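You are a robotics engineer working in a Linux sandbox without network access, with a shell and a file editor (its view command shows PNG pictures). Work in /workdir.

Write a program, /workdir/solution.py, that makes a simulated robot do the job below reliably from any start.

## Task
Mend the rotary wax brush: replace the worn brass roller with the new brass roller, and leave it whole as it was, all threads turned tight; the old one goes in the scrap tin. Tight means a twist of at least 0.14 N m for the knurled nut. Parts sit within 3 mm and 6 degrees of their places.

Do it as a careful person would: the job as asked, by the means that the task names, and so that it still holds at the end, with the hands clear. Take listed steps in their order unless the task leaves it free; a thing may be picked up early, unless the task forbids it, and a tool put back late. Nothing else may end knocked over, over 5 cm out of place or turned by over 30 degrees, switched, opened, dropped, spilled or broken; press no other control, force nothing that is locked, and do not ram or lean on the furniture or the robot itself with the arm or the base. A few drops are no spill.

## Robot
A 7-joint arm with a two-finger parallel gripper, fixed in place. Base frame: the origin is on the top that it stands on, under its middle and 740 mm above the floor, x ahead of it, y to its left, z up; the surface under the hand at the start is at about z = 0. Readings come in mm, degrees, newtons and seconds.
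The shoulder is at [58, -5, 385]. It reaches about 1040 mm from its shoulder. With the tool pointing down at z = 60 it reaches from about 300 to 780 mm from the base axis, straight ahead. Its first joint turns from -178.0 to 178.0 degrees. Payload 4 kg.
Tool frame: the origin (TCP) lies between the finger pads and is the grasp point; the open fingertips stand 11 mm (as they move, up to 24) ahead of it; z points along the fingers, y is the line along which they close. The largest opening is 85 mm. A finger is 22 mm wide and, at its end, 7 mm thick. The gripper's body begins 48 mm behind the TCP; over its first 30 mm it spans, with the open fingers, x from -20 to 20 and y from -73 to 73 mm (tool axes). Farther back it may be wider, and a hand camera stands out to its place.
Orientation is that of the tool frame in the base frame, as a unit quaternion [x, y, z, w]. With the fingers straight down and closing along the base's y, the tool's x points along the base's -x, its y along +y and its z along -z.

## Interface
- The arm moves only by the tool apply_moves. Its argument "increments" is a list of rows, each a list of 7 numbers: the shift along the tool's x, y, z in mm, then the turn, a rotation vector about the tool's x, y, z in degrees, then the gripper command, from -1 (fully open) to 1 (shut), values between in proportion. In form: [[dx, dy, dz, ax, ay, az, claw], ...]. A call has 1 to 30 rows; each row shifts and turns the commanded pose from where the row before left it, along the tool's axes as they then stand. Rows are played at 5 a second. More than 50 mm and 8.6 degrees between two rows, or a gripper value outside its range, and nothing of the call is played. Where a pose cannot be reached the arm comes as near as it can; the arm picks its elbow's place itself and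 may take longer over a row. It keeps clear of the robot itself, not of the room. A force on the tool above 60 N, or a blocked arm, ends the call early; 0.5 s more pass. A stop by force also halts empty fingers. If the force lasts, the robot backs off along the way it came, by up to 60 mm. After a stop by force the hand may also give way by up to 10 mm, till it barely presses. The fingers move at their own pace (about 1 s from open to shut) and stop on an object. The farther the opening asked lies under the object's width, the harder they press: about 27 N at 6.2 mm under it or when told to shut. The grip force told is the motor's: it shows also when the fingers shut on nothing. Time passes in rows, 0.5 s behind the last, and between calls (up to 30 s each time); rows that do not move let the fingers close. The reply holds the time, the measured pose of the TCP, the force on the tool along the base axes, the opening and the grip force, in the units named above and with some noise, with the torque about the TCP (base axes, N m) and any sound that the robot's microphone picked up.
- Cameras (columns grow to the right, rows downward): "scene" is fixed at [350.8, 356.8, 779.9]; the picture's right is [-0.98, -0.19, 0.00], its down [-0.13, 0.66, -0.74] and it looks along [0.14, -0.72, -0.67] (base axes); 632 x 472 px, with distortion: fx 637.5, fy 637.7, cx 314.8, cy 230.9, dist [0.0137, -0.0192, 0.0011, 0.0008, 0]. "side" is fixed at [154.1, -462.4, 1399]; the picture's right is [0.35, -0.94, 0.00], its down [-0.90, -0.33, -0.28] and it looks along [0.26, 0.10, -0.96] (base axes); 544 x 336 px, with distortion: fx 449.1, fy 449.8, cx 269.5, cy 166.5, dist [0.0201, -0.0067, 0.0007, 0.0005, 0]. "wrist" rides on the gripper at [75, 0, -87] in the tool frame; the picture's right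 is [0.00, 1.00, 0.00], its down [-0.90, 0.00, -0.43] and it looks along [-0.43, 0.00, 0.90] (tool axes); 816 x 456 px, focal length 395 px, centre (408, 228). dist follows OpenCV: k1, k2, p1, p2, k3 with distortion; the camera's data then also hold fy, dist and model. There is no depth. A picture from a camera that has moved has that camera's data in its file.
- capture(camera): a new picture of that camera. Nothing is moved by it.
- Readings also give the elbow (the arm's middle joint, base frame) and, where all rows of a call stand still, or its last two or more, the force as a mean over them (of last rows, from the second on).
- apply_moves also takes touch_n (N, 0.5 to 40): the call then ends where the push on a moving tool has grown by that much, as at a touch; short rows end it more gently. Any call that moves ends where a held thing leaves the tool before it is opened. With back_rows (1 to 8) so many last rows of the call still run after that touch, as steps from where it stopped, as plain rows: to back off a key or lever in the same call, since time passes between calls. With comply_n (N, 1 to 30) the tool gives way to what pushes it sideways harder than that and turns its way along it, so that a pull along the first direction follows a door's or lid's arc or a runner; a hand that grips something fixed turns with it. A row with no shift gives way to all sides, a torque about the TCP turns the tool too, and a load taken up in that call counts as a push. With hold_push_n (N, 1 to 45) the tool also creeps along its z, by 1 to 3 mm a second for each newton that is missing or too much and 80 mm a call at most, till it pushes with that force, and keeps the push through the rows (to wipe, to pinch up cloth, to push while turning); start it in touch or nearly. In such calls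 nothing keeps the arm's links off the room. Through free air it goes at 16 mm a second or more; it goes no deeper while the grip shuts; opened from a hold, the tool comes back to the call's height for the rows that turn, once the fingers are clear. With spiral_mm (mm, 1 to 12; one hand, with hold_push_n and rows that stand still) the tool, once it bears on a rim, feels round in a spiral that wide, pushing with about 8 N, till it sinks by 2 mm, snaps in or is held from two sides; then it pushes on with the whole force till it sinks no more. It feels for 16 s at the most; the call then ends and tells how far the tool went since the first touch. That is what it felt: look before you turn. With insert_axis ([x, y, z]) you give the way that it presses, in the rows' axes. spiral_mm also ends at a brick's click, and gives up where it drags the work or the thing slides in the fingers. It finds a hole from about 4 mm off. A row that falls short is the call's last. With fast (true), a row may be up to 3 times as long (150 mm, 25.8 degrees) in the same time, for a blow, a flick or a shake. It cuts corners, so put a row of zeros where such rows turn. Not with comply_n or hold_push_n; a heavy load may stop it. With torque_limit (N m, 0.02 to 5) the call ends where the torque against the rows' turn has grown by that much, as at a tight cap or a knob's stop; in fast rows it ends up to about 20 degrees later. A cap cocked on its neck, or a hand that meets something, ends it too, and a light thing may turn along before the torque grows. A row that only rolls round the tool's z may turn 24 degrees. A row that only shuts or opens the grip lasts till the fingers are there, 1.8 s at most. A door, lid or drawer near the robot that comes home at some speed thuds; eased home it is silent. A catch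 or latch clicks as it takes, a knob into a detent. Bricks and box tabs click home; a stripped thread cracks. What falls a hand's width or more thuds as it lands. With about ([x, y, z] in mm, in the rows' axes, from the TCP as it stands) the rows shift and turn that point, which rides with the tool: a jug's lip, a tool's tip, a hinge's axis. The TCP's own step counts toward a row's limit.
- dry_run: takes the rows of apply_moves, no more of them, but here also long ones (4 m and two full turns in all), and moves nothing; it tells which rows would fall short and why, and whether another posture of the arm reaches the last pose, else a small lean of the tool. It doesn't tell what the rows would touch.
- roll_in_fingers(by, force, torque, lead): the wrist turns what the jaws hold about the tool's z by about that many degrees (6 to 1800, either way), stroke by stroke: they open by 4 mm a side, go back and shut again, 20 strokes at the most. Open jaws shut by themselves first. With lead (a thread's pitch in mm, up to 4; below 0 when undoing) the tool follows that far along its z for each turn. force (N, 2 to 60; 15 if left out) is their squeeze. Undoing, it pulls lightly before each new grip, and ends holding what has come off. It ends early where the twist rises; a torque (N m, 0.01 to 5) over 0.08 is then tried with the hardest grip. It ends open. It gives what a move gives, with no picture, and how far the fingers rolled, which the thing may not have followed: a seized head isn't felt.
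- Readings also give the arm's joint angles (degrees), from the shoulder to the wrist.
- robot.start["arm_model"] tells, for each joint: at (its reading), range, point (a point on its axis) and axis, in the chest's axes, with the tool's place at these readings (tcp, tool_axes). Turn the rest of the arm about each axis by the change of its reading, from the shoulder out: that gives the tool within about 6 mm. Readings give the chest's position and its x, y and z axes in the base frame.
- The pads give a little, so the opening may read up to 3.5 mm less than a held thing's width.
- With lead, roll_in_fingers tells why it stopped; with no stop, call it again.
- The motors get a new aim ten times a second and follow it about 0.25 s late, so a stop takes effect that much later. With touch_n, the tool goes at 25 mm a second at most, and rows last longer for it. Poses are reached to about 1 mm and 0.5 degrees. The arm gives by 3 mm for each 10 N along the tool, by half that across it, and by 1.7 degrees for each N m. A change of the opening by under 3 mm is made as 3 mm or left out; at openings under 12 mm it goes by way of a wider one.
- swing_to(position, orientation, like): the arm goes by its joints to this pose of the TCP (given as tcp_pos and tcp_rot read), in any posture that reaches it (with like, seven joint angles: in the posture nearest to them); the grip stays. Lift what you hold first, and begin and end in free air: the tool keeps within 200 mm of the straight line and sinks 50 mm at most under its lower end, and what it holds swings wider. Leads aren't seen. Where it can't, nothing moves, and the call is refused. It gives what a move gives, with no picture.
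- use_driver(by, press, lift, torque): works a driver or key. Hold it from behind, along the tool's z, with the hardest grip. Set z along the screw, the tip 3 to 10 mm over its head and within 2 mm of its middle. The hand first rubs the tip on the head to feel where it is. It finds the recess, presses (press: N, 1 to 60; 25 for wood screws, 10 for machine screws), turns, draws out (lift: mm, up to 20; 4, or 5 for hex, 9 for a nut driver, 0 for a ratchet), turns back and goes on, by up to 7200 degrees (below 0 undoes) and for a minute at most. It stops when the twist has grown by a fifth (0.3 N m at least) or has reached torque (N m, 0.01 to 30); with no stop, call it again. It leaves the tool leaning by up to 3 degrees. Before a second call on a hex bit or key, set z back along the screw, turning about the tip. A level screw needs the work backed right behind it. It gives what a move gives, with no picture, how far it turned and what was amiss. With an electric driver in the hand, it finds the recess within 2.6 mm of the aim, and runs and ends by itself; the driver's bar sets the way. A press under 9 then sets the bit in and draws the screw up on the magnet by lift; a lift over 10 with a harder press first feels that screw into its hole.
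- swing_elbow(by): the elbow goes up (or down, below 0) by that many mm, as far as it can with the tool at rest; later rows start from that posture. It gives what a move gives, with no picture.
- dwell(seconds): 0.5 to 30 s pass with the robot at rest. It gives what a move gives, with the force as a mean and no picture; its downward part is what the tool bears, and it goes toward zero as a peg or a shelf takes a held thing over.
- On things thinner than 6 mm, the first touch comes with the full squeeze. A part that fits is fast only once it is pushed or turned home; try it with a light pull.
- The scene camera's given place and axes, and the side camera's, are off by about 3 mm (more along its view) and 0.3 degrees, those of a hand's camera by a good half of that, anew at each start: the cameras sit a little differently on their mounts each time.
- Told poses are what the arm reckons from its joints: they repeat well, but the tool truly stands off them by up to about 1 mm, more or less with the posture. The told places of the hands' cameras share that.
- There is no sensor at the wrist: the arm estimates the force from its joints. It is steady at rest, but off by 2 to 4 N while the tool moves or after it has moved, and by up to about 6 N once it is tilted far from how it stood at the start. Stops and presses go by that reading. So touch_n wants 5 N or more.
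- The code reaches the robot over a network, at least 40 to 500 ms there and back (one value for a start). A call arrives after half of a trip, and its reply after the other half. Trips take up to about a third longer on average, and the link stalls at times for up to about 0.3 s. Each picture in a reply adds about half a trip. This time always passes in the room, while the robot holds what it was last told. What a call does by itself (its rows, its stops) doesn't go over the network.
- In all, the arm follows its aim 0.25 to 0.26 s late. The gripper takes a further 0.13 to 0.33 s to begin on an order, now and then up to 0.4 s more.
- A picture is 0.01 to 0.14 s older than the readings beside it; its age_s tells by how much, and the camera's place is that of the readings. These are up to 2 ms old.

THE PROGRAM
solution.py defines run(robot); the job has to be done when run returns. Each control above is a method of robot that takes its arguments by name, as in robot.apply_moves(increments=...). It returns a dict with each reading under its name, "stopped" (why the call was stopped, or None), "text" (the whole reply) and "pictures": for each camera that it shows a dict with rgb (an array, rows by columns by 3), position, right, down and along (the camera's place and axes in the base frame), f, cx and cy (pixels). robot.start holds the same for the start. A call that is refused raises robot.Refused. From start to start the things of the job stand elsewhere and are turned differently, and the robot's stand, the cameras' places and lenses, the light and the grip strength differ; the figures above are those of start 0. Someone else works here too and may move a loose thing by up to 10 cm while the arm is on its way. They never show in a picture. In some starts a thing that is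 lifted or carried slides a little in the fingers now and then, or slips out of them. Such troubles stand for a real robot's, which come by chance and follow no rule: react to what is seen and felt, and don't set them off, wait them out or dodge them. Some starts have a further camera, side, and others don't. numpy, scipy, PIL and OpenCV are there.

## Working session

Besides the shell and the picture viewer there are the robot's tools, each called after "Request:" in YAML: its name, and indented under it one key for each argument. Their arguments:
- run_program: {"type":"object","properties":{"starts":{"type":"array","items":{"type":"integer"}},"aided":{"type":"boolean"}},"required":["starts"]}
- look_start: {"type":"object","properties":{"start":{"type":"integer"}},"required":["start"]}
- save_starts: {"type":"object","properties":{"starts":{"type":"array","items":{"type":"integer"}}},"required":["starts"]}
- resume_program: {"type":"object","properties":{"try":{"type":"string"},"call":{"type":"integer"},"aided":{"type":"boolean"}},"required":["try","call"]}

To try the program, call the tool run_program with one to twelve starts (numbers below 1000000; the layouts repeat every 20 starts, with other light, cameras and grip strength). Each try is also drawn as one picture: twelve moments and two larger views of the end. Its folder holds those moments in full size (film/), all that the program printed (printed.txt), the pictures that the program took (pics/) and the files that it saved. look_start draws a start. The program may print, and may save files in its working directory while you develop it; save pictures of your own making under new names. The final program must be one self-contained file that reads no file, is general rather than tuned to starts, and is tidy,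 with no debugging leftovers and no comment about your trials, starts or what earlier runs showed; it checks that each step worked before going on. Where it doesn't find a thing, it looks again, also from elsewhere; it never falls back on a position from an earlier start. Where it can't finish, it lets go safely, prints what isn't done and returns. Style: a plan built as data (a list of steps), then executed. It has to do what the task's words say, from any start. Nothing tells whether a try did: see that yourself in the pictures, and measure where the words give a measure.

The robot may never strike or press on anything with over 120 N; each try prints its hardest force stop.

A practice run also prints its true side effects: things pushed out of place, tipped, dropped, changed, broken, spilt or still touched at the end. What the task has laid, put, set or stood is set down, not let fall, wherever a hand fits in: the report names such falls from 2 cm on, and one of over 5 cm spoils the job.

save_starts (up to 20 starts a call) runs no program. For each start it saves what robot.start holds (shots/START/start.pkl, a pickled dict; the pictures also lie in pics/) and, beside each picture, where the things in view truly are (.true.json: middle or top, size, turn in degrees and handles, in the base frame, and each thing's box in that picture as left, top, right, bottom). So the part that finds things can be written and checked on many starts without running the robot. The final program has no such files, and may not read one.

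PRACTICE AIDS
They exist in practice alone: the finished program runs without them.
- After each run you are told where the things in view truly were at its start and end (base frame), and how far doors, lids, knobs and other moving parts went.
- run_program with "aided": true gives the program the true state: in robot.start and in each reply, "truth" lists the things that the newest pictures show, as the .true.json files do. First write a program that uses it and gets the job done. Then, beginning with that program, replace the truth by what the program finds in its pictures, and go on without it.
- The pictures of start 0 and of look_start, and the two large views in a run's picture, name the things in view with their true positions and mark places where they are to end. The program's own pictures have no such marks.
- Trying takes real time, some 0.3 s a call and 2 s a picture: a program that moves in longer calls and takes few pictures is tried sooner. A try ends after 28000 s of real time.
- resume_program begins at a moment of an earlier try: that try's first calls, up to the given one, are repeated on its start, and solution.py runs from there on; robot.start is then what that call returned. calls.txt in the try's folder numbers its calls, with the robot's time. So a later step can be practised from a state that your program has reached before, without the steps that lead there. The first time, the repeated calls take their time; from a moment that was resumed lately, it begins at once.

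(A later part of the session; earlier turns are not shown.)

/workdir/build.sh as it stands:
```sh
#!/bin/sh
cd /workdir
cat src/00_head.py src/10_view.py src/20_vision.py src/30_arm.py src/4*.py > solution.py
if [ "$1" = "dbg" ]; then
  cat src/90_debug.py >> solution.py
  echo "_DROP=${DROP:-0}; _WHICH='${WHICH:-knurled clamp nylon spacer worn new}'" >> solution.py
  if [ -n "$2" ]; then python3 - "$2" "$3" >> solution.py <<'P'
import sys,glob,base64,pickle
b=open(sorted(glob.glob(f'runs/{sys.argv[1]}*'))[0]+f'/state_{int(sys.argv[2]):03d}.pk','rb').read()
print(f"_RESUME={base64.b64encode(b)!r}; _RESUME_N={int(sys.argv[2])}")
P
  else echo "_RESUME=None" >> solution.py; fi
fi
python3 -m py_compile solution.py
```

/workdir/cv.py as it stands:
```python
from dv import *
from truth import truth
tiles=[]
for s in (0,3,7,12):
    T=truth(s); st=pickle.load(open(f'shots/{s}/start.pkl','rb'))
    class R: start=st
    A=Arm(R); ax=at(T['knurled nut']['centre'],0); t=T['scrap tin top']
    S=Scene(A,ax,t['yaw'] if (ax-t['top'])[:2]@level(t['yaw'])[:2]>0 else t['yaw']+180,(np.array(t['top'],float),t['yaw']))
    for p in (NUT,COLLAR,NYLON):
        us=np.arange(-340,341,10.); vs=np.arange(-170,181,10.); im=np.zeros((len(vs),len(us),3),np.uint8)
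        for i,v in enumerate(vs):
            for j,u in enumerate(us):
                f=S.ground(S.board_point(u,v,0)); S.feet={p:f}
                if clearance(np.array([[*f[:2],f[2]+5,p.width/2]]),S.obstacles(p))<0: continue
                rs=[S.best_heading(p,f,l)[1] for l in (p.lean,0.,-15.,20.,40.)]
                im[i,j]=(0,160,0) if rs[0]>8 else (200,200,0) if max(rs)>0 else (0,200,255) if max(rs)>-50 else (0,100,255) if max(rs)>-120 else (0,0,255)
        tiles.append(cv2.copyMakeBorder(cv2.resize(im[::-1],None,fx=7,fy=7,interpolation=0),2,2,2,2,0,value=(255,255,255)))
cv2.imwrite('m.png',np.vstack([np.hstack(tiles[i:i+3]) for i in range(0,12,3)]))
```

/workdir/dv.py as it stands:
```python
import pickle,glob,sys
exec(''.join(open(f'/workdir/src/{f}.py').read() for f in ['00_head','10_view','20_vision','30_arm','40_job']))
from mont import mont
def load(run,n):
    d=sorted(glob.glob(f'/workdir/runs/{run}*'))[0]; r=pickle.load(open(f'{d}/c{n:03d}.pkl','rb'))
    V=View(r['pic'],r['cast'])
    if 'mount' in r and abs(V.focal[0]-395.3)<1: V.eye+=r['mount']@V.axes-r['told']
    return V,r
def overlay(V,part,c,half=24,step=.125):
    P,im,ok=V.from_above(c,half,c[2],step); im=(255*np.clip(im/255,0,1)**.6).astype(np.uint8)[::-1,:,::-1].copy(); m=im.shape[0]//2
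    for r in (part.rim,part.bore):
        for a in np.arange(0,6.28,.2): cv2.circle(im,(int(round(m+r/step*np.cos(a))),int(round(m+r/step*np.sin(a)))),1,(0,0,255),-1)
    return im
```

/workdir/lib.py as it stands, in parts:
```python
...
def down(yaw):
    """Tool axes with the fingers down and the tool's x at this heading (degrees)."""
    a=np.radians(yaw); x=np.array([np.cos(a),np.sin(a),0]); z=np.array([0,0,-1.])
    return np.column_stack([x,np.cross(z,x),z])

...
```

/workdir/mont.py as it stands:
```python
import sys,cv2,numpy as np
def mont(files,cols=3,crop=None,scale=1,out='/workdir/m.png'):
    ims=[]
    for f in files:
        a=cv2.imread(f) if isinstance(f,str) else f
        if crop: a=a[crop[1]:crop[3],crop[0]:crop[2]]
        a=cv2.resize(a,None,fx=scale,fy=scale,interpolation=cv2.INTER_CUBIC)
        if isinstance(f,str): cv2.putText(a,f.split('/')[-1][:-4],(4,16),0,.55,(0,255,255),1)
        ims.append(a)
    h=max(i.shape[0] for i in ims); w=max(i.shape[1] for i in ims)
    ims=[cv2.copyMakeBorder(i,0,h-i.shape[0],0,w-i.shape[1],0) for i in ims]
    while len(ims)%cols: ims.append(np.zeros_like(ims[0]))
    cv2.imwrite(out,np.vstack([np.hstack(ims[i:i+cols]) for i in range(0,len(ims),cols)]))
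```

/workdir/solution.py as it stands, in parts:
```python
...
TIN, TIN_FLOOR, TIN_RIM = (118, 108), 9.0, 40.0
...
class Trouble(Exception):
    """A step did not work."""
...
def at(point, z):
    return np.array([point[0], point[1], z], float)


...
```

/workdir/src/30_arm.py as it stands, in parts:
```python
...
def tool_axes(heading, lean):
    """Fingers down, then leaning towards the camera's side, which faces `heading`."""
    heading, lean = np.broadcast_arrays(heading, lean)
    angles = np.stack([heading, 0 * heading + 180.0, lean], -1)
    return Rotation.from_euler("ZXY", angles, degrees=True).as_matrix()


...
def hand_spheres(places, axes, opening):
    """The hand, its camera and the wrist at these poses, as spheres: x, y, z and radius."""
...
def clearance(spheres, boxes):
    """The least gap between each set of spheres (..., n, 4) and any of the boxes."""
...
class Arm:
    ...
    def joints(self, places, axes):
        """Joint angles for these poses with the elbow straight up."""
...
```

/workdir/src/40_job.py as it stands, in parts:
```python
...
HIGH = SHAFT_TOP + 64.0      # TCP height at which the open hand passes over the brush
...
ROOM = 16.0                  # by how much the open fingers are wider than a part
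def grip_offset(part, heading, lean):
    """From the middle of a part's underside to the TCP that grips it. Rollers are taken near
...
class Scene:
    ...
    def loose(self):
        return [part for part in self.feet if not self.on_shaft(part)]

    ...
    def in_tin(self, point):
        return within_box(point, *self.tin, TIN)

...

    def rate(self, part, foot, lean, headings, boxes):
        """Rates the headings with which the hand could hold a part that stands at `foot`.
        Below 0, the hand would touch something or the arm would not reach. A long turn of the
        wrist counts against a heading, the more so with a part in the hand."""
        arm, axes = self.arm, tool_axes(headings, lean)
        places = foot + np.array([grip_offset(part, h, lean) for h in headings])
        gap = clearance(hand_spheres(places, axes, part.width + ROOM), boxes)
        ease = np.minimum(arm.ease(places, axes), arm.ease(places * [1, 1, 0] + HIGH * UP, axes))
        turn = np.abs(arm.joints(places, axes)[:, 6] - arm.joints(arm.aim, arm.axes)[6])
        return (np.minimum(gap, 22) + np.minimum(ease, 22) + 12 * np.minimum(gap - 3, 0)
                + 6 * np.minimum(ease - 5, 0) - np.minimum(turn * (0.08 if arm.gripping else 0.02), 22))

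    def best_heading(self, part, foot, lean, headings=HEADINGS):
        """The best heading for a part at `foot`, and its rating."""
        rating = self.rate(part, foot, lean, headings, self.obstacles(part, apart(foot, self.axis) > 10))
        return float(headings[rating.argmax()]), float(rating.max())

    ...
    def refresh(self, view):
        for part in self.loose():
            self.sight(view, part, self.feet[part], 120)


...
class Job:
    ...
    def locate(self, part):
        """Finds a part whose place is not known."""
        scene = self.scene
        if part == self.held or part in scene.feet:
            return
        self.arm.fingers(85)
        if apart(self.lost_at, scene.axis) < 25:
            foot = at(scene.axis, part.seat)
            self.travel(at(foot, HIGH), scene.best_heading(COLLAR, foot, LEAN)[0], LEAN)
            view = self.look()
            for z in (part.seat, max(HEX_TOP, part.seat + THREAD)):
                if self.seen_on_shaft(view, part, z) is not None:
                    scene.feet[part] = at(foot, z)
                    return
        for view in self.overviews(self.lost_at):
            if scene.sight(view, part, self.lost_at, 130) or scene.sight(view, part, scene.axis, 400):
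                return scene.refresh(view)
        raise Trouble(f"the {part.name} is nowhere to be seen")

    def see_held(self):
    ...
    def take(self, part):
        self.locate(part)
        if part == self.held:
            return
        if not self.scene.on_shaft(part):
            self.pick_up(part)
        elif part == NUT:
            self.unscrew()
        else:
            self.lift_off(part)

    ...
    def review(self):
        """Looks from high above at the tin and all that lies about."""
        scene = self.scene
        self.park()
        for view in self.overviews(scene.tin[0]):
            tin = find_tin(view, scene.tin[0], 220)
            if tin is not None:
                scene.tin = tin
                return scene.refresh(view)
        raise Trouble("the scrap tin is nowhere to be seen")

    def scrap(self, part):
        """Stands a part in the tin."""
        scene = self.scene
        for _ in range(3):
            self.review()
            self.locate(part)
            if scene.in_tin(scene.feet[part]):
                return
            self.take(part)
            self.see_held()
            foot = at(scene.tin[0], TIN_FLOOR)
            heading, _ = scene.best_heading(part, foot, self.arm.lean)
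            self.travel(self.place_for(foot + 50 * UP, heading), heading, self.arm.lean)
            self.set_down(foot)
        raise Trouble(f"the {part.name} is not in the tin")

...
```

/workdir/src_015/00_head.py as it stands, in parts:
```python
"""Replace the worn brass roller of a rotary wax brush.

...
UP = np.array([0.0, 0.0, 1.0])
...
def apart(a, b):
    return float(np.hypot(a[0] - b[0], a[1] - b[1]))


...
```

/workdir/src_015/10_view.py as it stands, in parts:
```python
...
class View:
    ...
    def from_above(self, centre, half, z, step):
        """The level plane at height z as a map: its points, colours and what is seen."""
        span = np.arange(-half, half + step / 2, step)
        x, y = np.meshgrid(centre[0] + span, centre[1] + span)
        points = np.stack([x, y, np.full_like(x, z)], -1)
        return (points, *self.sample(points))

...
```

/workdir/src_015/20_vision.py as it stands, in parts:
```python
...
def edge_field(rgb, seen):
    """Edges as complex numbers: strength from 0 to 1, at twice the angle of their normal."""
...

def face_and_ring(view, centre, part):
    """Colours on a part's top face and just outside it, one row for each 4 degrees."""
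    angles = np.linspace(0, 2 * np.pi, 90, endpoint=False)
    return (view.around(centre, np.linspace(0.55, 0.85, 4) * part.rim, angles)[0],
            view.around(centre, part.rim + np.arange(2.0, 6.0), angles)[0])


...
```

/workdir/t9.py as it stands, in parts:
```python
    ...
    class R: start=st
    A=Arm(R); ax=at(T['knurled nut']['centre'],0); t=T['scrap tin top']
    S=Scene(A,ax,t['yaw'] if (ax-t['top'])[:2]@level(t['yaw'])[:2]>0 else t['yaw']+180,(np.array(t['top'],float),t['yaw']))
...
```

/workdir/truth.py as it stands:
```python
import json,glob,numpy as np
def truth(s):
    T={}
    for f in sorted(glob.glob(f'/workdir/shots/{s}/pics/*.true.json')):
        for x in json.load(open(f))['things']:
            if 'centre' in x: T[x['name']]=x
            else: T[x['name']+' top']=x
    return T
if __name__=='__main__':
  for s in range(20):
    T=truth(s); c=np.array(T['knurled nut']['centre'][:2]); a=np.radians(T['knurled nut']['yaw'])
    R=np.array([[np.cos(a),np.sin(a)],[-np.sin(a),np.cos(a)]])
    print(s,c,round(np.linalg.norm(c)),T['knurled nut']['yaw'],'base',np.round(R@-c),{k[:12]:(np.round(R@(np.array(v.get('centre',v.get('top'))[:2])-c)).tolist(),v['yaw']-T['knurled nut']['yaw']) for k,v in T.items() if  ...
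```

```bash
cd /workdir && python3 - <<'E'
def rep(a,b):
    global s
    assert s.count(a)==1,(s.count(a),a); s=s.replace(a,b)
p='src/40_job.py'; s=open(p).read()
rep('''        ease = np.minimum(arm.ease(places, axes), arm.ease(places * [1, 1, 0] + HIGH * UP, axes))
        turn = np.abs(arm.joints(places, axes)[:, 6] - arm.joints(arm.aim, arm.axes)[6])
''','''        way_up = np.linspace(places, places * [1, 1, 0] + HIGH * UP, 6)
        ease = arm.ease(way_up, np.tile(axes, (6, 1, 1, 1))).min(axis=0)
        turn = np.abs(arm.joints(way_up[-1], axes)[:, 6] - arm.joints(arm.aim, arm.axes)[6])
''')
open(p,'w').write(s)
E
time python3 plan.py; python3 cv.py
```

```text
0 44/44(2) 44/42(291) 44/32(9) 44/27(13) worn 44 tin 31(34) picks 17/42(22) 26/43(6) 32/44(5) 42/44(1) 42/44(42)
1 44/44(15) 44/26(4) 44/28(20) 44/44(280) worn 44 tin 30(38) picks 32!/34(127) 44/44(0) 29/42(20) 32/43(7) 42/44(45)
2 44/44(2) 44/42(291) 44/29(13) 44/39(9) worn 44 tin 31(29) picks 29!/33(137) 39/44(0) 28/42(19) 42/44(1) 42/44(42)
3 44/44(10) 44/28(11) 44/23(21) 44/40(277) worn 44 tin 31(31) picks 38/44(1) 40/44(1) 29/42(18) 27/43(15) 42/44(40)
4 44/44(8) 44/30(13) 44/28(14) 44/41(280) worn 44 tin 30(39) picks 19/43(15) 41/44(1) 28/42(30) 30/43(12) 42/44(48)
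5 44/44(8) 44/29(14) 44/33(22) 43/44(274) worn 44 tin 31(32) picks 22/41(31) 44/44(1) 39/43(17) 29/43(12) 42/44(48)
6 44/44(2) 44/42(291) 44/32(9) 44/27(13) worn 44 tin 31(34) picks 15/42(22) 26/43(6) 32/44(5) 42/44(1) 42/44(42)
7 44/44(3) 44/44(16) 44/44(23) 44/44(8) worn 44 tin 20(15) picks 43/41(41) 44/44(1) 43/42(24) 44/44(4) 44/44(127)
8 44/43(1) 44/38(15) 44/29(21) 44/40(24) worn 44 tin 30(32) picks 37/42(19) 44/43(11) 28/41(30) 32/43(15) 44/44(139)
9 44/42(20) 44/28(12) 44/24(16) 44/39(21) worn 44 tin 31(32) picks 32/42(20) 44/43(11) 29/42(18) 33/43(13) 38/44(50)
10 44/44(4) 44/28(7) 44/18(18) 44/44(280) worn 44 tin 30(38) picks 32!/36(104) 44/44(2) 17/42(24) 30/43(14) 42/44(44)
11 44/44(14) 44/31(21) 44/26(11) 44/44(287) worn 44 tin 31(31) picks 13/42(22) 44/44(0) 26/42(27) 35/44(2) 42/44(54)
12 44/44(63) 43/37(3) 44/8(23) 44/40(290) worn 44 tin 30(22) picks 31!/33(143) 34/44(1) 34!/35(112) 42/43(12) 40/44(77)
13 44/44(8) 44/30(13) 44/28(14) 44/41(280) worn 44 tin 30(39) picks 29!/42(18) 41/44(1) 28/42(30) 30/43(12) 42/44(48)
14 44/44(7) 44/32(13) 44/42(4) 44/39(23) worn 44 tin 30(17) picks 37/42(12) 39/43(18) 36/43(9) 32/43(13) 44/44(143)
15 44/44(2) 44/42(291) 44/32(9) 44/30(22) worn 44 tin 31(34) picks 36!/32(145) 25/44(5) 32/44(5) 42/44(1) 42/44(42)
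16 44/44(6) 44/44(290) 44/32(5) 44/31(30) worn 43 tin 31(27) picks 29/40(3) 30/42(29) 32/44(4) 44/44(2) 42/44(46)
17 44/44(5) 44/32(9) 44/29(26) 43/44(264) worn 44 tin 30(32) picks 35!/34(128) 39/44(1) 34/42(20) 35/43(12) 42/44(35)
18 44/44(8) 44/24(24) 44/28(14) 44/43(281) worn 44 tin 30(39) picks 25/43(17) 39/44(1) 28/42(30) 29/43(9) 42/44(48)
19 44/44(8) 44/40(291) 44/27(13) 43/38(1) worn 40 tin 31(30) picks 24!/27(164) 33/43(1) 26/42(18) 40/44(1) 42/44(48)
456.0507101753225
real	0m8.964s
user	0m8.899s
sys	0m0.073s
```

View /workdir/m.png

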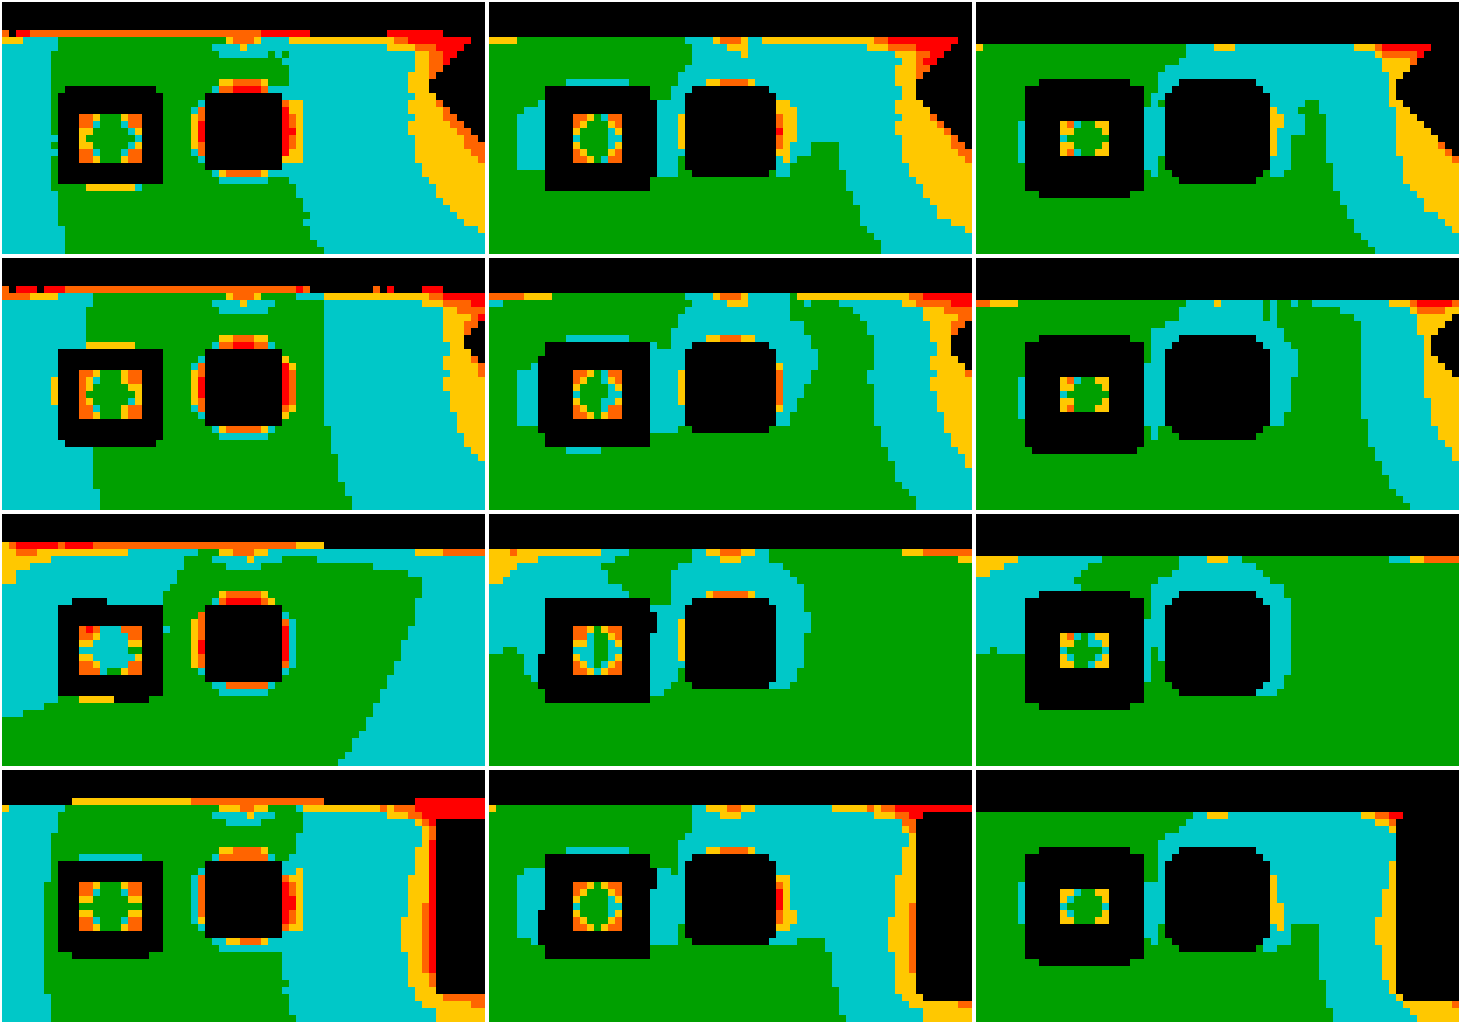

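```bash
cd /workdir && cat > t10.py <<'E'
from dv import *
import re
st=pickle.load(open('shots/0/start.pkl','rb')); print(np.round(st['arm_model']['range']).tolist())
for d in sorted(glob.glob('runs/01[46]*')):
    out=[]; prev=None
    for l in open(d+'/log.txt'):
        m=re.match(r'(\d+) t[\d.]+ (\S+) (\w+) .* p\[([^]]*)\] .* q\[([^]]*)\] e(\d+)',l)
        if not m: continue
        q=np.array(eval(m.group(5))); p=np.array(eval(m.group(4)))
        if 'roll' not in m.group(3) and (abs(q[6])>170 or ('out of reach' in l and 'swing_elbow' not in l)): out.append(f"{m.group(1)}:{m.group(2)[-22:]} z{p[2]:.0f} {q.tolist()}{' OOR' if 'out of reach' in l and 'swing_elbow' not in l else ''}")
    print(d[5:],len(out),[o for o in out if 'OOR' in o][:3] or out[:2])
E
python3 t10.py
```

```text
[[-175.0, 175.0], [-126.0, 126.0], [-175.0, 175.0], [2.0, 145.0], [-175.0, 175.0], [-117.0, 117.0], [-175.0, 175.0]]
014_start13 8 ['147:t/pick_up/travel/go/go z101 [-38, 64, -44, 136, 108, 80, -176]', '149:k_up/reach_round/go/go z101 [-38, 64, -44, 136, 108, 80, -176]']
014_start14 5 ['85:park/set_down/feel/go z61 [109, 61, 27, 131, 62, 15, -175] OOR']
014_start15 5 ['27:unscrew/over_nut/go/go z212 [-79, 44, -57, 105, 44, 56, 175]', '29:unscrew/over_nut/go/go z212 [-79, 45, -59, 105, 46, 58, 173]']
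014_start16 6 ['23:unscrew/over_nut/go/go z213 [-72, 45, -59, 104, 46, 58, 172]', '25:unscrew/over_nut/go/go z213 [-73, 46, -61, 104, 47, 59, 171]']
014_start17 14 ['60:park/travel/go/go z82 [-147, 68, -46, 131, -74, -3, 177]', '105:park/travel/go/go z82 [-102, 67, -41, 136, 114, 80, -175]']
014_start18 3 ['82:park/travel/go/go z95 [30, 59, 38, 137, 71, 7, -176]', '143:t/pick_up/travel/go/go z100 [-82, 64, -45, 131, -76, 0, 173]']
014_start19 9 ['22:unscrew/over_nut/go/go z213 [-77, 45, -66, 113, 50, 57, 176]', '24:unscrew/over_nut/go/go z213 [-78, 46, -68, 113, 52, 59, 174]']
014_start24 1 ['34:park/go/go z292 [-64, 44, -60, 87, 38, 71, 171]']
014_start26 7 ['25:unscrew/over_nut/go/go z212 [-78, 44, -57, 105, 45, 57, 174]', '27:unscrew/over_nut/go/go z211 [-79, 45, -59, 105, 46, 58, 172]']
014_start31 9 ['24:unscrew/over_nut/go/go z213 [-56, 46, -55, 98, 43, 59, 175]', '26:unscrew/over_nut/go/go z213 [-57, 47, -57, 98, 45, 61, 173]']
014_start32 9 ['23:unscrew/over_nut/go/go z212 [-134, 45, -59, 106, 46, 57, 176]', '25:unscrew/over_nut/go/go z212 [-134, 46, -61, 106, 47, 58, 174]']
014_start8 37 ['228:fit/travel/go/go z242 [100, 26, 30, 132, 42, 41, -138] OOR', '229:recover/go z242 [100, 26, 30, 132, 42, 41, -137] OOR', '230:recover/go z242 [100, 26, 30, 132, 42, 41, -137] OOR']
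016_start40 9 ['24:unscrew/over_nut/go/go z212 [-78, 43, -56, 105, 43, 56, 175]', '26:unscrew/over_nut/go/go z212 [-78, 44, -57, 105, 44, 56, 175]']
016_start41 11 ['23:unscrew/over_nut/go/go z214 [-106, 44, -46, 94, 37, 58, 175]', '25:unscrew/over_nut/go/go z212 [-106, 45, -48, 95, 39, 58, 174]']
016_start42 10 ['23:unscrew/over_nut/go/go z213 [-77, 42, -54, 105, 42, 55, 176]', '25:unscrew/over_nut/go/go z213 [-78, 44, -57, 105, 44, 56, 174]']
016_start43 1 ['26:unscrew/over_nut/go/go z212 [-71, 45, -48, 95, 39, 58, 172]']
016_start44 2 ['242:t/pick_up/travel/go/go z100 [60, 64, 50, 136, 73, -4, -172]', '244:k_up/reach_round/go/go z100 [59, 62, 48, 136, 73, -1, -173]']
016_start45 2 ['134:t/pick_up/travel/go/go z98 [-72, 60, -36, 136, -66, 8, 176]', '136:k_up/reach_round/go/go z98 [-73, 61, -37, 137, -67, 7, 176]']
016_start46 9 ['27:unscrew/over_nut/go/go z212 [-79, 45, -58, 105, 45, 57, 174]', '29:unscrew/over_nut/go/go z212 [-80, 46, -60, 105, 46, 58, 173]']
016_start47 3 ['252:tighten/over_nut/go/go z214 [89, 45, 51, 93, -38, 61, -174]', '254:tighten/over_nut/go/go z212 [90, 46, 52, 93, -40, 62, -173]']
016_start48 4 ['222:t/pick_up/travel/go/go z100 [99, 61, 45, 136, 76, 2, -176]', '224:k_up/reach_round/go/go z100 [99, 60, 43, 136, 76, 3, -176]']
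016_start49 3 ['60:park/travel/go/go z82 [-70, 72, -51, 133, -70, -10, 172]', '218:t/pick_up/travel/go/go z100 [59, 54, 30, 132, 75, 16, -175]']
016_start50 16 ['61:park/travel/go/go z83 [-88, 65, -40, 132, -69, 3, 174]', '147:t/pick_up/travel/go/go z101 [-50, 72, -56, 136, 106, 93, -175]']
016_start51 10 ['25:unscrew/over_nut/go/go z213 [-56, 46, -55, 99, 44, 59, 175]', '27:unscrew/over_nut/go/go z213 [-57, 47, -56, 98, 44, 60, 174]']
```

```bash
cd /workdir && python3 - <<'E'
def rep(a,b):
    global s
    assert s.count(a)==1,(s.count(a),a); s=s.replace(a,b)
p='src/40_job.py'; s=open(p).read()
i=s.index('    def rate('); j=s.index('    def best_heading(')
s=s[:i]+'''    def rate(self, part, foot, lean, headings, boxes):
        """Rates the headings with which the hand could hold a part that stands at `foot`.
        Below 0, the hand would touch something or the arm would not reach. It counts against a
        heading if the wrist has far to turn to it, or runs into its end on the way down."""
        arm, axes = self.arm, tool_axes(headings, lean)
        low = foot + np.array([grip_offset(part, h, lean) for h in headings])
        high = low * [1, 1, 0] + HIGH * UP
        gap = clearance(hand_spheres(low, axes, part.width + ROOM), boxes)
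        ease = np.minimum(arm.ease(low, axes), arm.ease(high, axes))
        now, above, below = (arm.joints(*pose)[..., 6] for pose in ((arm.aim, arm.axes), (high, axes), (low, axes)))
        turn = np.minimum(np.abs(above - now) * (0.06 if arm.gripping else 0.02), 15)
        return (np.minimum(gap, 22) + 12 * np.minimum(gap - 3, 0) + np.minimum(ease, 22) + 6 * np.minimum(ease - 5, 0)
                - turn - 8 * (np.abs(above - below) > 180))

'''+s[j:]
open(p,'w').write(s)
E
time python3 plan.py
```

```text
0 44/44(72) 43/44(270) 44/27(13) 44/39(2) worn 44 tin 31(34) picks 25/43(12) 39/44(2) 27/44(2) 44/44(0) 40/44(78)
1 44/44(78) 43/29(15) 44/28(20) 44/44(268) worn 44 tin 31(26) picks 24/43(20) 44/44(2) 29/43(20) 35/44(5) 40/44(62)
2 44/44(72) 43/44(270) 44/29(18) 44/39(2) worn 44 tin 31(34) picks 22/41(8) 39/44(2) 29/43(19) 44/44(0) 40/44(78)
3 44/44(72) 43/28(30) 44/27(9) 44/44(275) worn 44 tin 32(28) picks 38/44(1) 44/44(1) 27/43(20) 27/43(15) 40/44(78)
4 44/44(8) 44/30(13) 44/42(284) 44/41(3) worn 44 tin 31(35) picks 21/43(9) 41/44(1) 42/43(14) 30/43(12) 42/44(48)
5 44/44(8) 44/29(14) 44/33(22) 43/44(274) worn 44 tin 32(32) picks 23/43(20) 44/44(1) 39/43(17) 29/43(12) 42/44(48)
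6 44/44(72) 43/44(270) 44/27(13) 44/39(2) worn 44 tin 31(34) picks 25/43(12) 39/44(2) 27/44(2) 44/44(0) 40/44(78)
7 44/44(3) 44/44(16) 44/44(23) 44/44(8) worn 44 tin 20(15) picks 43/42(41) 44/44(1) 43/43(24) 44/44(4) 44/44(127)
8 44/43(1) 44/38(15) 44/29(21) 44/44(245) worn 44 tin 32(20) picks 40/43(19) 44/43(11) 28/42(30) 32/43(15) 44/44(139)
9 44/42(20) 44/28(12) 44/24(16) 44/43(261) worn 44 tin 32(22) picks 36/43(20) 43/44(2) 29/43(18) 33/43(13) 38/44(50)
10 44/44(4) 44/28(4) 44/42(284) 44/40(8) worn 44 tin 32(31) picks 14/43(11) 40/44(1) 42/43(14) 30/43(14) 42/44(44)
11 44/44(14) 44/29(4) 44/27(11) 44/44(287) worn 44 tin 32(31) picks 25/43(10) 44/44(0) 26/43(18) 33/44(2) 42/44(54)
12 44/44(63) 43/25(14) 44/40(277) 44/35(7) worn 44 tin 31(22) picks 23/43(15) 35/44(0) 40/43(14) 25/44(1) 39/44(77)
13 44/44(8) 44/30(13) 44/42(284) 44/41(3) worn 44 tin 31(35) picks 11/43(12) 41/44(1) 42/43(14) 30/43(12) 42/44(48)
14 44/44(36) 44/32(27) 44/42(4) 44/39(23) worn 44 tin 31(17) picks 37/43(12) 39/43(18) 36/43(9) 32/43(13) 43/44(114)
15 44/44(72) 43/25(14) 44/39(281) 44/39(6) worn 44 tin 31(34) picks 25/43(16) 39/44(1) 39/44(3) 28/44(2) 39/44(78)
16 44/44(6) 44/25(9) 44/22(3) 44/44(286) worn 44 tin 32(32) picks 29/40(3) 44/44(2) 25/43(11) 26/43(10) 42/44(46)
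17 44/44(68) 43/32(23) 44/26(6) 44/44(258) worn 44 tin 31(31) picks 24/43(16) 44/44(2) 26/43(13) 35/43(12) 40/44(72)
18 44/44(8) 44/24(24) 44/28(18) 44/43(281) worn 44 tin 31(39) picks 25/43(17) 39/44(1) 28/42(30) 29/43(9) 42/44(48)
19 44/44(8) 44/28(9) 44/21(20) 42/42(288) worn 40 tin 32(30) picks 26/36(0) 41/43(1) 23/41(14) 26/44(6) 42/44(48)
448.17375963597
real	0m8.739s
user	0m8.640s
sys	0m0.102s
```

```bash
cd /workdir && cat > t11.py <<'E'
from dv import *
res={0:[],1:[]}
for d in sorted(glob.glob('runs/01[346]*')):
    for f in sorted(glob.glob(d+'/c*.pkl')):
        r=pickle.load(open(f,'rb'))
        if 'review' not in r['who']: continue
        V,r=load(d[5:],int(f[-7:-4])) if sorted(glob.glob(f'runs/{d[5:]}*'))[0]==d else (None,None)
        if V is None: continue
        T={x['name']:x for x in r['truth'] if 'centre' in x}
        if 'scrap tin' not in T: continue
        c=np.array(T['scrap tin']['centre'],float); full='worn brass roller' in T and apart(T['worn brass roller']['centre'],c)<50
        _,rgb,seen=V.from_above(c,32,30.,1.5); res[int(full)].append(np.abs(edge_field(rgb,seen)).mean())
for k,v in res.items(): print(k,len(v),np.round(np.percentile(v,[0,10,50,90,100]),2))
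E
python3 t11.py
```

```text
0 35 [0.02 0.04 0.06 0.08 0.09]
1 35 [0.55 0.57 0.61 0.63 0.64]
```

```bash
cd /workdir && python3 - <<'E'
def rep(a,b):
    global s
    assert s.count(a)==1,(s.count(a),a); s=s.replace(a,b)
p='src/20_vision.py'; s=open(p).read()
rep('''def face_and_ring(''','''def is_filled(view, tin):
    """Whether there are bristles to be seen in the tin, rather than its bare floor."""
    _, rgb, seen = view.from_above(tin, 32, TIN_RIM - 10, 1.5)
    return np.abs(edge_field(rgb, seen)).mean() > 0.25


def face_and_ring(''')
open(p,'w').write(s)
p='src/40_job.py'; s=open(p).read()
rep('''        self.locate(part)
        if part not in self.scene.loose():
            self.take(part)
''','''        self.locate(part)
        if part not in self.scene.loose() or self.scene.in_tin(self.scene.feet[part]):
            self.take(part)
''')
rep('''        """Looks from high above at the tin and all that lies about."""
''','''        """Looks from high above at the tin and all that lies about. Says whether the tin is filled."""
''')
rep('''                return scene.refresh(view)
        raise Trouble("the scrap tin''','''                scene.refresh(view)
                return is_filled(view, tin[0])
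        raise Trouble("the scrap tin''')
rep('''            self.review()
            self.locate(part)
''','''            if self.review() and part not in scene.feet:     # it has slipped, and fallen into the tin
                scene.feet[part] = at(scene.tin[0], TIN_FLOOR)
            self.locate(part)
''')
open(p,'w').write(s)
E
./build.sh dbg; tail -2 solution.py
```

```text
_DROP=0; _WHICH='knurled clamp nylon spacer worn new'
_RESUME=None
```

Request:
run_program:
  starts: [50,52,53,54,55,56,57,58,59,60,61,62]
  aided: true

```text
start 50: the program ran to its end; ended at 924 s after 335 calls; force stops 0; side effects: none; picture: runs/017_start50/film.png
truly, at the start (base frame, mm): new brass roller middle [337.0, -256.0, 27.0], turned -10.0 degrees; brush spacer middle [446.0, -290.0, 123.0], turned 135.0 degrees; nylon roller middle [446.0, -290.0, 151.0], turned 135.0 degrees; clamp collar middle [446.0, -290.0, 178.0], turned 135.0 degrees; knurled nut middle [446.0, -290.0, 191.0], turned 135.0 degrees; worn brass roller middle [446.0, -290.0, 95.0], turned 135.0 degrees; scrap tin top [587.0, -417.0, 9.0], turned 135.0 degrees; wax brush leaflet middle [277.0, -576.0, 133.0], turned 155.0 degrees
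truly, at the end (base frame, mm): new brass roller middle [446.0, -290.0, 95.0], turned 136.0 degrees; nylon roller middle [446.0, -290.0, 151.0], turned -43.0 degrees; clamp collar middle [446.0, -290.0, 178.0], turned 86.0 degrees; knurled nut middle [446.0, -290.0, 191.0], turned -37.0 degrees; worn brass roller middle [587.0, -417.0, 31.0], turned 116.0 degrees; scrap tin top [587.0, -417.0, 9.0], turned 135.0 degrees; brush handle middle [446.0, -290.0, 102.0], turned 136.0 degrees; brush work board middle [446.0, -290.0, 27.0], turned 135.0 degrees; scrap tin middle [587.0, -417.0, 23.0], turned 135.0 degrees; wax brush leaflet middle [277.0, -576.0, 133.0], turned 155.0 degrees
   call 222 While trying to fit the nylon roller: the nylon roller is not where it was.
   call 226 While trying to fit the nylon roller: the arm stopped on its way: out of reach.
The brush is mended, its nut is tight and the worn roller is in the tin.
real 1506

start 52: the program ran to its end; ended at 900 s after 350 calls; force stops 0; side effects: none; picture: runs/017_start52/film.png
truly, at the start (base frame, mm): new brass roller middle [112.0, -240.0, 27.0], turned 109.0 degrees; brush spacer middle [10.0, -420.0, 123.0], turned 90.0 degrees; nylon roller middle [10.0, -420.0, 151.0], turned 90.0 degrees; clamp collar middle [10.0, -420.0, 178.0], turned 90.0 degrees; knurled nut middle [10.0, -420.0, 191.0], turned 90.0 degrees; worn brass roller middle [10.0, -420.0, 95.0], turned 90.0 degrees; scrap tin top [20.0, -610.0, 9.0], turned 90.0 degrees
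truly, at the end (base frame, mm): new brass roller middle [10.0, -420.0, 95.0], turned -85.0 degrees; brush spacer middle [10.0, -420.0, 123.0], turned 116.0 degrees; nylon roller middle [10.0, -420.0, 151.0], turned -148.0 degrees; clamp collar middle [10.0, -420.0, 178.0], turned -47.0 degrees; knurled nut middle [10.0, -420.0, 191.0], turned 108.0 degrees; worn brass roller middle [19.0, -611.0, 31.0], turned 91.0 degrees; scrap tin top [20.0, -610.0, 9.0], turned 90.0 degrees; brush handle middle [10.0, -420.0, 102.0], turned 92.0 degrees; brush work board middle [10.0, -420.0, 27.0], turned 90.0 degrees; scrap tin middle [20.0, -610.0, 23.0], turned 90.0 degrees; wax brush leaflet middle [-276.0, -331.0, 133.0], turned 82.0 degrees
   call 198 While trying to fit the spacer: the spacer has slid in the fingers.
The brush is mended, its nut is tight and the worn roller is in the tin.
real 1536

start 53: the program ran to its end; ended at 857 s after 339 calls; force stops 0; side effects: none; picture: runs/017_start53/film.png
truly, at the start (base frame, mm): new brass roller middle [377.0, -225.0, 27.0], turned 20.0 degrees; brush spacer middle [481.0, -254.0, 123.0], turned 135.0 degrees; nylon roller middle [481.0, -254.0, 151.0], turned 135.0 degrees; clamp collar middle [481.0, -254.0, 178.0], turned 135.0 degrees; knurled nut middle [481.0, -254.0, 191.0], turned 135.0 degrees; worn brass roller middle [481.0, -254.0, 95.0], turned 135.0 degrees; scrap tin top [622.0, -382.0, 9.0], turned 135.0 degrees; brush handle middle [481.0, -254.0, 102.0], turned 135.0 degrees; brush work board middle [481.0, -254.0, 27.0], turned 135.0 degrees; wax brush leaflet middle [251.0, -388.0, 133.0], turned 135.0 degrees; scrap tin middle [622.0, -382.0, 23.0], turned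 135.0 degrees
truly, at the end (base frame, mm): new brass roller middle [481.0, -254.0, 95.0], turned -163.0 degrees; brush spacer middle [481.0, -255.0, 123.0], turned 1.0 degrees; nylon roller middle [481.0, -254.0, 151.0], turned 138.0 degrees; clamp collar middle [481.0, -254.0, 178.0], turned 116.0 degrees; knurled nut middle [481.0, -254.0, 191.0], turned -41.0 degrees; worn brass roller middle [622.0, -383.0, 31.0], turned 116.0 degrees; scrap tin top [622.0, -382.0, 9.0], turned 135.0 degrees; brush handle middle [481.0, -254.0, 102.0], turned 137.0 degrees; brush work board middle [481.0, -254.0, 27.0], turned 135.0 degrees; wax brush leaflet middle [251.0, -388.0, 133.0], turned 135.0 degrees; scrap tin middle [622.0, -382.0, 23.0], turned 135.0 degrees
   call 170 While trying to fit the new roller: the fingers met something above the new brass roller.
The brush is mended, its nut is tight and the worn roller is in the tin.
real 1423

start 54: the program ran to its end; ended at 865 s after 280 calls; force stops 0; side effects: none; picture: runs/017_start54/film.png
truly, at the start (base frame, mm): new brass roller middle [308.0, 378.0, 27.0], turned -78.0 degrees; nylon roller middle [470.0, 310.0, 151.0], turned -180.0 degrees; clamp collar middle [470.0, 310.0, 178.0], turned -180.0 degrees; knurled nut middle [470.0, 310.0, 191.0], turned 180.0 degrees; worn brass roller middle [470.0, 310.0, 95.0], turned 180.0 degrees; scrap tin top [660.0, 320.0, 9.0], turned -180.0 degrees
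truly, at the end (base frame, mm): new brass roller middle [470.0, 310.0, 95.0], turned -117.0 degrees; nylon roller middle [470.0, 310.0, 151.0], turned 123.0 degrees; clamp collar middle [470.0, 310.0, 178.0], turned 125.0 degrees; knurled nut middle [470.0, 310.0, 191.0], turned 113.0 degrees; worn brass roller middle [658.0, 318.0, 31.0], turned -159.0 degrees; scrap tin top [660.0, 320.0, 9.0], turned 180.0 degrees; brush handle middle [470.0, 310.0, 102.0], turned -179.0 degrees; brush work board middle [470.0, 310.0, 27.0], turned -180.0 degrees; scrap tin middle [660.0, 320.0, 23.0], turned 180.0 degrees; wax brush leaflet middle [377.0, 47.0, 133.0], turned 178.0 degrees
   call 165 While trying to fit the spacer: the arm stopped on its way: out of reach.
The brush is mended, its nut is tight and the worn roller is in the tin.
real 1466

start 55: the program ran to its end; ended at 812 s after 294 calls; force stops 0; side effects: none; picture: runs/017_start55/film.png
truly, at the start (base frame, mm): new brass roller middle [323.0, -81.0, 27.0], turned 110.0 degrees; nylon roller middle [375.0, -290.0, 151.0], turned 135.0 degrees; clamp collar middle [375.0, -290.0, 178.0], turned 135.0 degrees; knurled nut middle [375.0, -290.0, 191.0], turned 135.0 degrees; worn brass roller middle [375.0, -290.0, 95.0], turned 135.0 degrees; scrap tin top [516.0, -417.0, 9.0], turned 135.0 degrees; brush handle middle [375.0, -290.0, 102.0], turned 135.0 degrees; brush work board middle [375.0, -290.0, 27.0], turned 135.0 degrees
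truly, at the end (base frame, mm): new brass roller middle [374.0, -290.0, 95.0], turned -104.0 degrees; brush spacer middle [375.0, -290.0, 123.0], turned 136.0 degrees; nylon roller middle [374.0, -290.0, 151.0], turned -104.0 degrees; clamp collar middle [374.0, -290.0, 178.0], turned -4.0 degrees; knurled nut middle [375.0, -290.0, 191.0], turned 150.0 degrees; worn brass roller middle [517.0, -415.0, 31.0], turned 96.0 degrees; scrap tin top [516.0, -417.0, 9.0], turned 135.0 degrees; brush handle middle [375.0, -290.0, 102.0], turned 136.0 degrees; brush work board middle [375.0, -290.0, 27.0], turned 135.0 degrees; scrap tin middle [516.0, -417.0, 23.0], turned 135.0 degrees; wax brush leaflet middle [159.0, -549.0, 133.0], turned 151.0 degrees
The brush is mended, its nut is tight and the worn roller is in the tin.
real 1381

start 56: the program ran to its end; ended at 917 s after 289 calls; force stops 0; side effects: none; picture: runs/017_start56/film.png
truly, at the start (base frame, mm): new brass roller middle [380.0, -75.0, 27.0], turned -169.0 degrees; nylon roller middle [410.0, -254.0, 151.0], turned 135.0 degrees; clamp collar middle [410.0, -254.0, 178.0], turned 135.0 degrees; knurled nut middle [410.0, -254.0, 191.0], turned 135.0 degrees; worn brass roller middle [410.0, -254.0, 95.0], turned 135.0 degrees; scrap tin top [552.0, -382.0, 9.0], turned 135.0 degrees; wax brush leaflet middle [112.0, -389.0, 133.0], turned 153.0 degrees; brush handle middle [410.0, -254.0, 102.0], turned 135.0 degrees; brush work board middle [410.0, -254.0, 27.0], turned 135.0 degrees
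truly, at the end (base frame, mm): new brass roller middle [410.0, -254.0, 95.0], turned 16.0 degrees; nylon roller middle [410.0, -254.0, 151.0], turned -44.0 degrees; clamp collar middle [410.0, -254.0, 178.0], turned 17.0 degrees; knurled nut middle [410.0, -254.0, 191.0], turned 155.0 degrees; worn brass roller middle [550.0, -383.0, 31.0], turned 95.0 degrees; scrap tin top [552.0, -382.0, 9.0], turned 135.0 degrees; brush handle middle [410.0, -254.0, 102.0], turned 136.0 degrees; brush work board middle [410.0, -254.0, 27.0], turned 135.0 degrees; scrap tin middle [552.0, -382.0, 23.0], turned 135.0 degrees; wax brush leaflet middle [112.0, -389.0, 133.0], turned 153.0 degrees
The brush is mended, its nut is tight and the worn roller is in the tin.
real 1520

start 57: the program ran to its end; ended at 896 s after 281 calls; force stops 0; side effects: none; picture: runs/017_start57/film.png
truly, at the start (base frame, mm): new brass roller middle [34.0, -264.0, 27.0], turned -85.0 degrees; brush spacer middle [60.0, -520.0, 123.0], turned 90.0 degrees; nylon roller middle [60.0, -520.0, 151.0], turned 90.0 degrees; clamp collar middle [60.0, -520.0, 178.0], turned 90.0 degrees; knurled nut middle [60.0, -520.0, 191.0], turned 90.0 degrees; worn brass roller middle [60.0, -520.0, 95.0], turned 90.0 degrees; scrap tin top [70.0, -710.0, 9.0], turned 90.0 degrees; brush handle middle [60.0, -520.0, 102.0], turned 90.0 degrees; brush work board middle [60.0, -520.0, 27.0], turned 90.0 degrees; wax brush leaflet middle [-230.0, -462.0, 133.0], turned 77.0 degrees; scrap tin middle [70.0, -710.0, 23.0], turned 90.0 degrees
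truly, at the end (base frame, mm): new brass roller middle [60.0, -520.0, 95.0], turned 92.0 degrees; brush spacer middle [60.0, -520.0, 123.0], turned 74.0 degrees; nylon roller middle [60.0, -520.0, 151.0], turned 91.0 degrees; clamp collar middle [59.0, -520.0, 178.0], turned 103.0 degrees; knurled nut middle [60.0, -520.0, 191.0], turned -131.0 degrees; worn brass roller middle [69.0, -710.0, 31.0], turned 91.0 degrees; scrap tin top [70.0, -710.0, 9.0], turned 90.0 degrees; brush handle middle [60.0, -520.0, 102.0], turned 92.0 degrees; brush work board middle [60.0, -520.0, 27.0], turned 90.0 degrees; scrap tin middle [70.0, -710.0, 23.0], turned 90.0 degrees; wax brush leaflet middle [-230.0, -462.0, 133.0], turned 77.0 degrees
The brush is mended, its nut is tight and the worn roller is in the tin.
real 1469

start 58: the program ran to its end; ended at 892 s after 286 calls; force stops 0; side effects: none; picture: runs/017_start58/film.png
truly, at the start (base frame, mm): new brass roller middle [409.0, -112.0, 27.0], turned -32.0 degrees; brush spacer middle [481.0, -254.0, 123.0], turned 135.0 degrees; nylon roller middle [481.0, -254.0, 151.0], turned 135.0 degrees; clamp collar middle [481.0, -254.0, 178.0], turned 135.0 degrees; knurled nut middle [481.0, -254.0, 191.0], turned 135.0 degrees; worn brass roller middle [481.0, -254.0, 95.0], turned 135.0 degrees; scrap tin top [622.0, -382.0, 9.0], turned 135.0 degrees; brush handle middle [481.0, -254.0, 102.0], turned 135.0 degrees
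truly, at the end (base frame, mm): new brass roller middle [481.0, -254.0, 95.0], turned -41.0 degrees; nylon roller middle [481.0, -254.0, 151.0], turned 136.0 degrees; clamp collar middle [481.0, -254.0, 178.0], turned 139.0 degrees; knurled nut middle [481.0, -254.0, 191.0], turned 155.0 degrees; worn brass roller middle [621.0, -379.0, 31.0], turned 116.0 degrees; scrap tin top [622.0, -382.0, 9.0], turned 135.0 degrees; brush handle middle [481.0, -254.0, 102.0], turned 137.0 degrees; brush work board middle [481.0, -254.0, 27.0], turned 135.0 degrees; scrap tin middle [622.0, -382.0, 23.0], turned 135.0 degrees; wax brush leaflet middle [214.0, -374.0, 133.0], turned 137.0 degrees
The brush is mended, its nut is tight and the worn roller is in the tin.
real 1482

start 59: the program ran to its end; ended at 782 s after 278 calls; force stops 0; side effects: none; picture: runs/017_start59/film.png
truly, at the start (base frame, mm): new brass roller middle [231.0, -187.0, 27.0], turned -12.0 degrees; brush spacer middle [375.0, -219.0, 123.0], turned 135.0 degrees; nylon roller middle [375.0, -219.0, 151.0], turned 135.0 degrees; clamp collar middle [375.0, -219.0, 178.0], turned 135.0 degrees; knurled nut middle [375.0, -219.0, 191.0], turned 135.0 degrees; worn brass roller middle [375.0, -219.0, 95.0], turned 135.0 degrees; scrap tin top [516.0, -346.0, 9.0], turned 135.0 degrees; wax brush leaflet middle [183.0, -483.0, 133.0], turned 145.0 degrees; brush handle middle [375.0, -219.0, 102.0], turned 135.0 degrees; brush work board middle [375.0, -219.0, 27.0], turned 135.0 degrees; scrap tin middle [516.0, -346.0, 23.0], turned 135.0 degrees
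truly, at the end (base frame, mm): new brass roller middle [375.0, -219.0, 95.0], turned -165.0 degrees; brush spacer middle [375.0, -219.0, 123.0], turned 138.0 degrees; nylon roller middle [375.0, -219.0, 151.0], turned -43.0 degrees; clamp collar middle [375.0, -219.0, 178.0], turned 98.0 degrees; knurled nut middle [375.0, -219.0, 191.0], turned 104.0 degrees; worn brass roller middle [517.0, -348.0, 31.0], turned 76.0 degrees; scrap tin top [516.0, -346.0, 9.0], turned 135.0 degrees; brush handle middle [375.0, -219.0, 102.0], turned 136.0 degrees; brush work board middle [375.0, -219.0, 27.0], turned 135.0 degrees; scrap tin middle [516.0, -346.0, 23.0], turned 135.0 degrees; wax brush leaflet middle [183.0, -483.0, 133.0], turned 145.0 degrees
The brush is mended, its nut is tight and the worn roller is in the tin.
real 1372

start 60: the program ran to its end; ended at 850 s after 281 calls; force stops 0; side effects: none; picture: runs/017_start60/film.png
truly, at the start (base frame, mm): new brass roller middle [312.0, -143.0, 27.0], turned -77.0 degrees; brush spacer middle [375.0, -290.0, 123.0], turned 135.0 degrees; nylon roller middle [375.0, -290.0, 151.0], turned 135.0 degrees; clamp collar middle [375.0, -290.0, 178.0], turned 135.0 degrees; knurled nut middle [375.0, -290.0, 191.0], turned 135.0 degrees; worn brass roller middle [375.0, -290.0, 95.0], turned 135.0 degrees; scrap tin top [516.0, -417.0, 9.0], turned 135.0 degrees; brush handle middle [375.0, -290.0, 102.0], turned 135.0 degrees; brush work board middle [375.0, -290.0, 27.0], turned 135.0 degrees; scrap tin middle [516.0, -417.0, 23.0], turned 135.0 degrees
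truly, at the end (base frame, mm): new brass roller middle [375.0, -290.0, 95.0], turned 77.0 degrees; brush spacer middle [375.0, -290.0, 123.0], turned 85.0 degrees; nylon roller middle [375.0, -290.0, 151.0], turned 17.0 degrees; clamp collar middle [375.0, -290.0, 178.0], turned 127.0 degrees; knurled nut middle [375.0, -290.0, 191.0], turned 147.0 degrees; worn brass roller middle [516.0, -419.0, 31.0], turned 95.0 degrees; scrap tin top [516.0, -417.0, 9.0], turned 135.0 degrees; brush handle middle [375.0, -290.0, 102.0], turned 137.0 degrees; brush work board middle [375.0, -290.0, 27.0], turned 135.0 degrees; scrap tin middle [516.0, -417.0, 23.0], turned 135.0 degrees; wax brush leaflet middle [220.0, -583.0, 133.0], turned 122.0 degrees
The brush is mended, its nut is tight and the worn roller is in the tin.
real 1454

start 61: the program ran to its end; ended at 837 s after 276 calls; force stops 0; side effects: none; picture: runs/017_start61/film.png
truly, at the start (base frame, mm): new brass roller middle [177.0, -220.0, 27.0], turned 126.0 degrees; brush spacer middle [160.0, -470.0, 123.0], turned 90.0 degrees; nylon roller middle [160.0, -470.0, 151.0], turned 90.0 degrees; clamp collar middle [160.0, -470.0, 178.0], turned 90.0 degrees; knurled nut middle [160.0, -470.0, 191.0], turned 90.0 degrees; worn brass roller middle [160.0, -470.0, 95.0], turned 90.0 degrees; scrap tin top [170.0, -660.0, 9.0], turned 90.0 degrees; wax brush leaflet middle [-134.0, -400.0, 133.0], turned 103.0 degrees; brush handle middle [160.0, -470.0, 102.0], turned 90.0 degrees
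truly, at the end (base frame, mm): new brass roller middle [160.0, -470.0, 95.0], turned -88.0 degrees; brush spacer middle [160.0, -470.0, 123.0], turned 94.0 degrees; nylon roller middle [160.0, -470.0, 151.0], turned 91.0 degrees; clamp collar middle [160.0, -470.0, 178.0], turned 94.0 degrees; knurled nut middle [160.0, -470.0, 191.0], turned 113.0 degrees; worn brass roller middle [171.0, -658.0, 31.0], turned 61.0 degrees; scrap tin top [170.0, -660.0, 9.0], turned 90.0 degrees; brush handle middle [160.0, -470.0, 102.0], turned 92.0 degrees; brush work board middle [160.0, -470.0, 27.0], turned 90.0 degrees; scrap tin middle [170.0, -660.0, 23.0], turned 90.0 degrees; wax brush leaflet middle [-134.0, -400.0, 133.0], turned 103.0 degrees
The brush is mended, its nut is tight and the worn roller is in the tin.
real 1455

start 62: the program ran to its end; ended at 829 s after 288 calls; force stops 0; side effects: none; picture: runs/017_start62/film.png
truly, at the start (base frame, mm): new brass roller middle [234.0, -160.0, 27.0], turned 169.0 degrees; nylon roller middle [375.0, -290.0, 151.0], turned 135.0 degrees; clamp collar middle [375.0, -290.0, 178.0], turned 135.0 degrees; knurled nut middle [375.0, -290.0, 191.0], turned 135.0 degrees; worn brass roller middle [375.0, -290.0, 95.0], turned 135.0 degrees; scrap tin top [516.0, -417.0, 9.0], turned 135.0 degrees; wax brush leaflet middle [228.0, -521.0, 133.0], turned 129.0 degrees
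truly, at the end (base frame, mm): new brass roller middle [375.0, -290.0, 95.0], turned 15.0 degrees; nylon roller middle [375.0, -290.0, 151.0], turned 17.0 degrees; clamp collar middle [375.0, -290.0, 178.0], turned 98.0 degrees; knurled nut middle [375.0, -290.0, 191.0], turned 154.0 degrees; worn brass roller middle [515.0, -419.0, 31.0], turned 96.0 degrees; scrap tin top [516.0, -417.0, 9.0], turned 135.0 degrees; brush handle middle [375.0, -290.0, 102.0], turned 136.0 degrees; brush work board middle [375.0, -290.0, 27.0], turned 135.0 degrees; wax brush leaflet middle [228.0, -521.0, 133.0], turned 129.0 degrees; scrap tin middle [516.0, -417.0, 23.0], turned 135.0 degrees
The brush is mended, its nut is tight and the worn roller is in the tin.
real 1424
```

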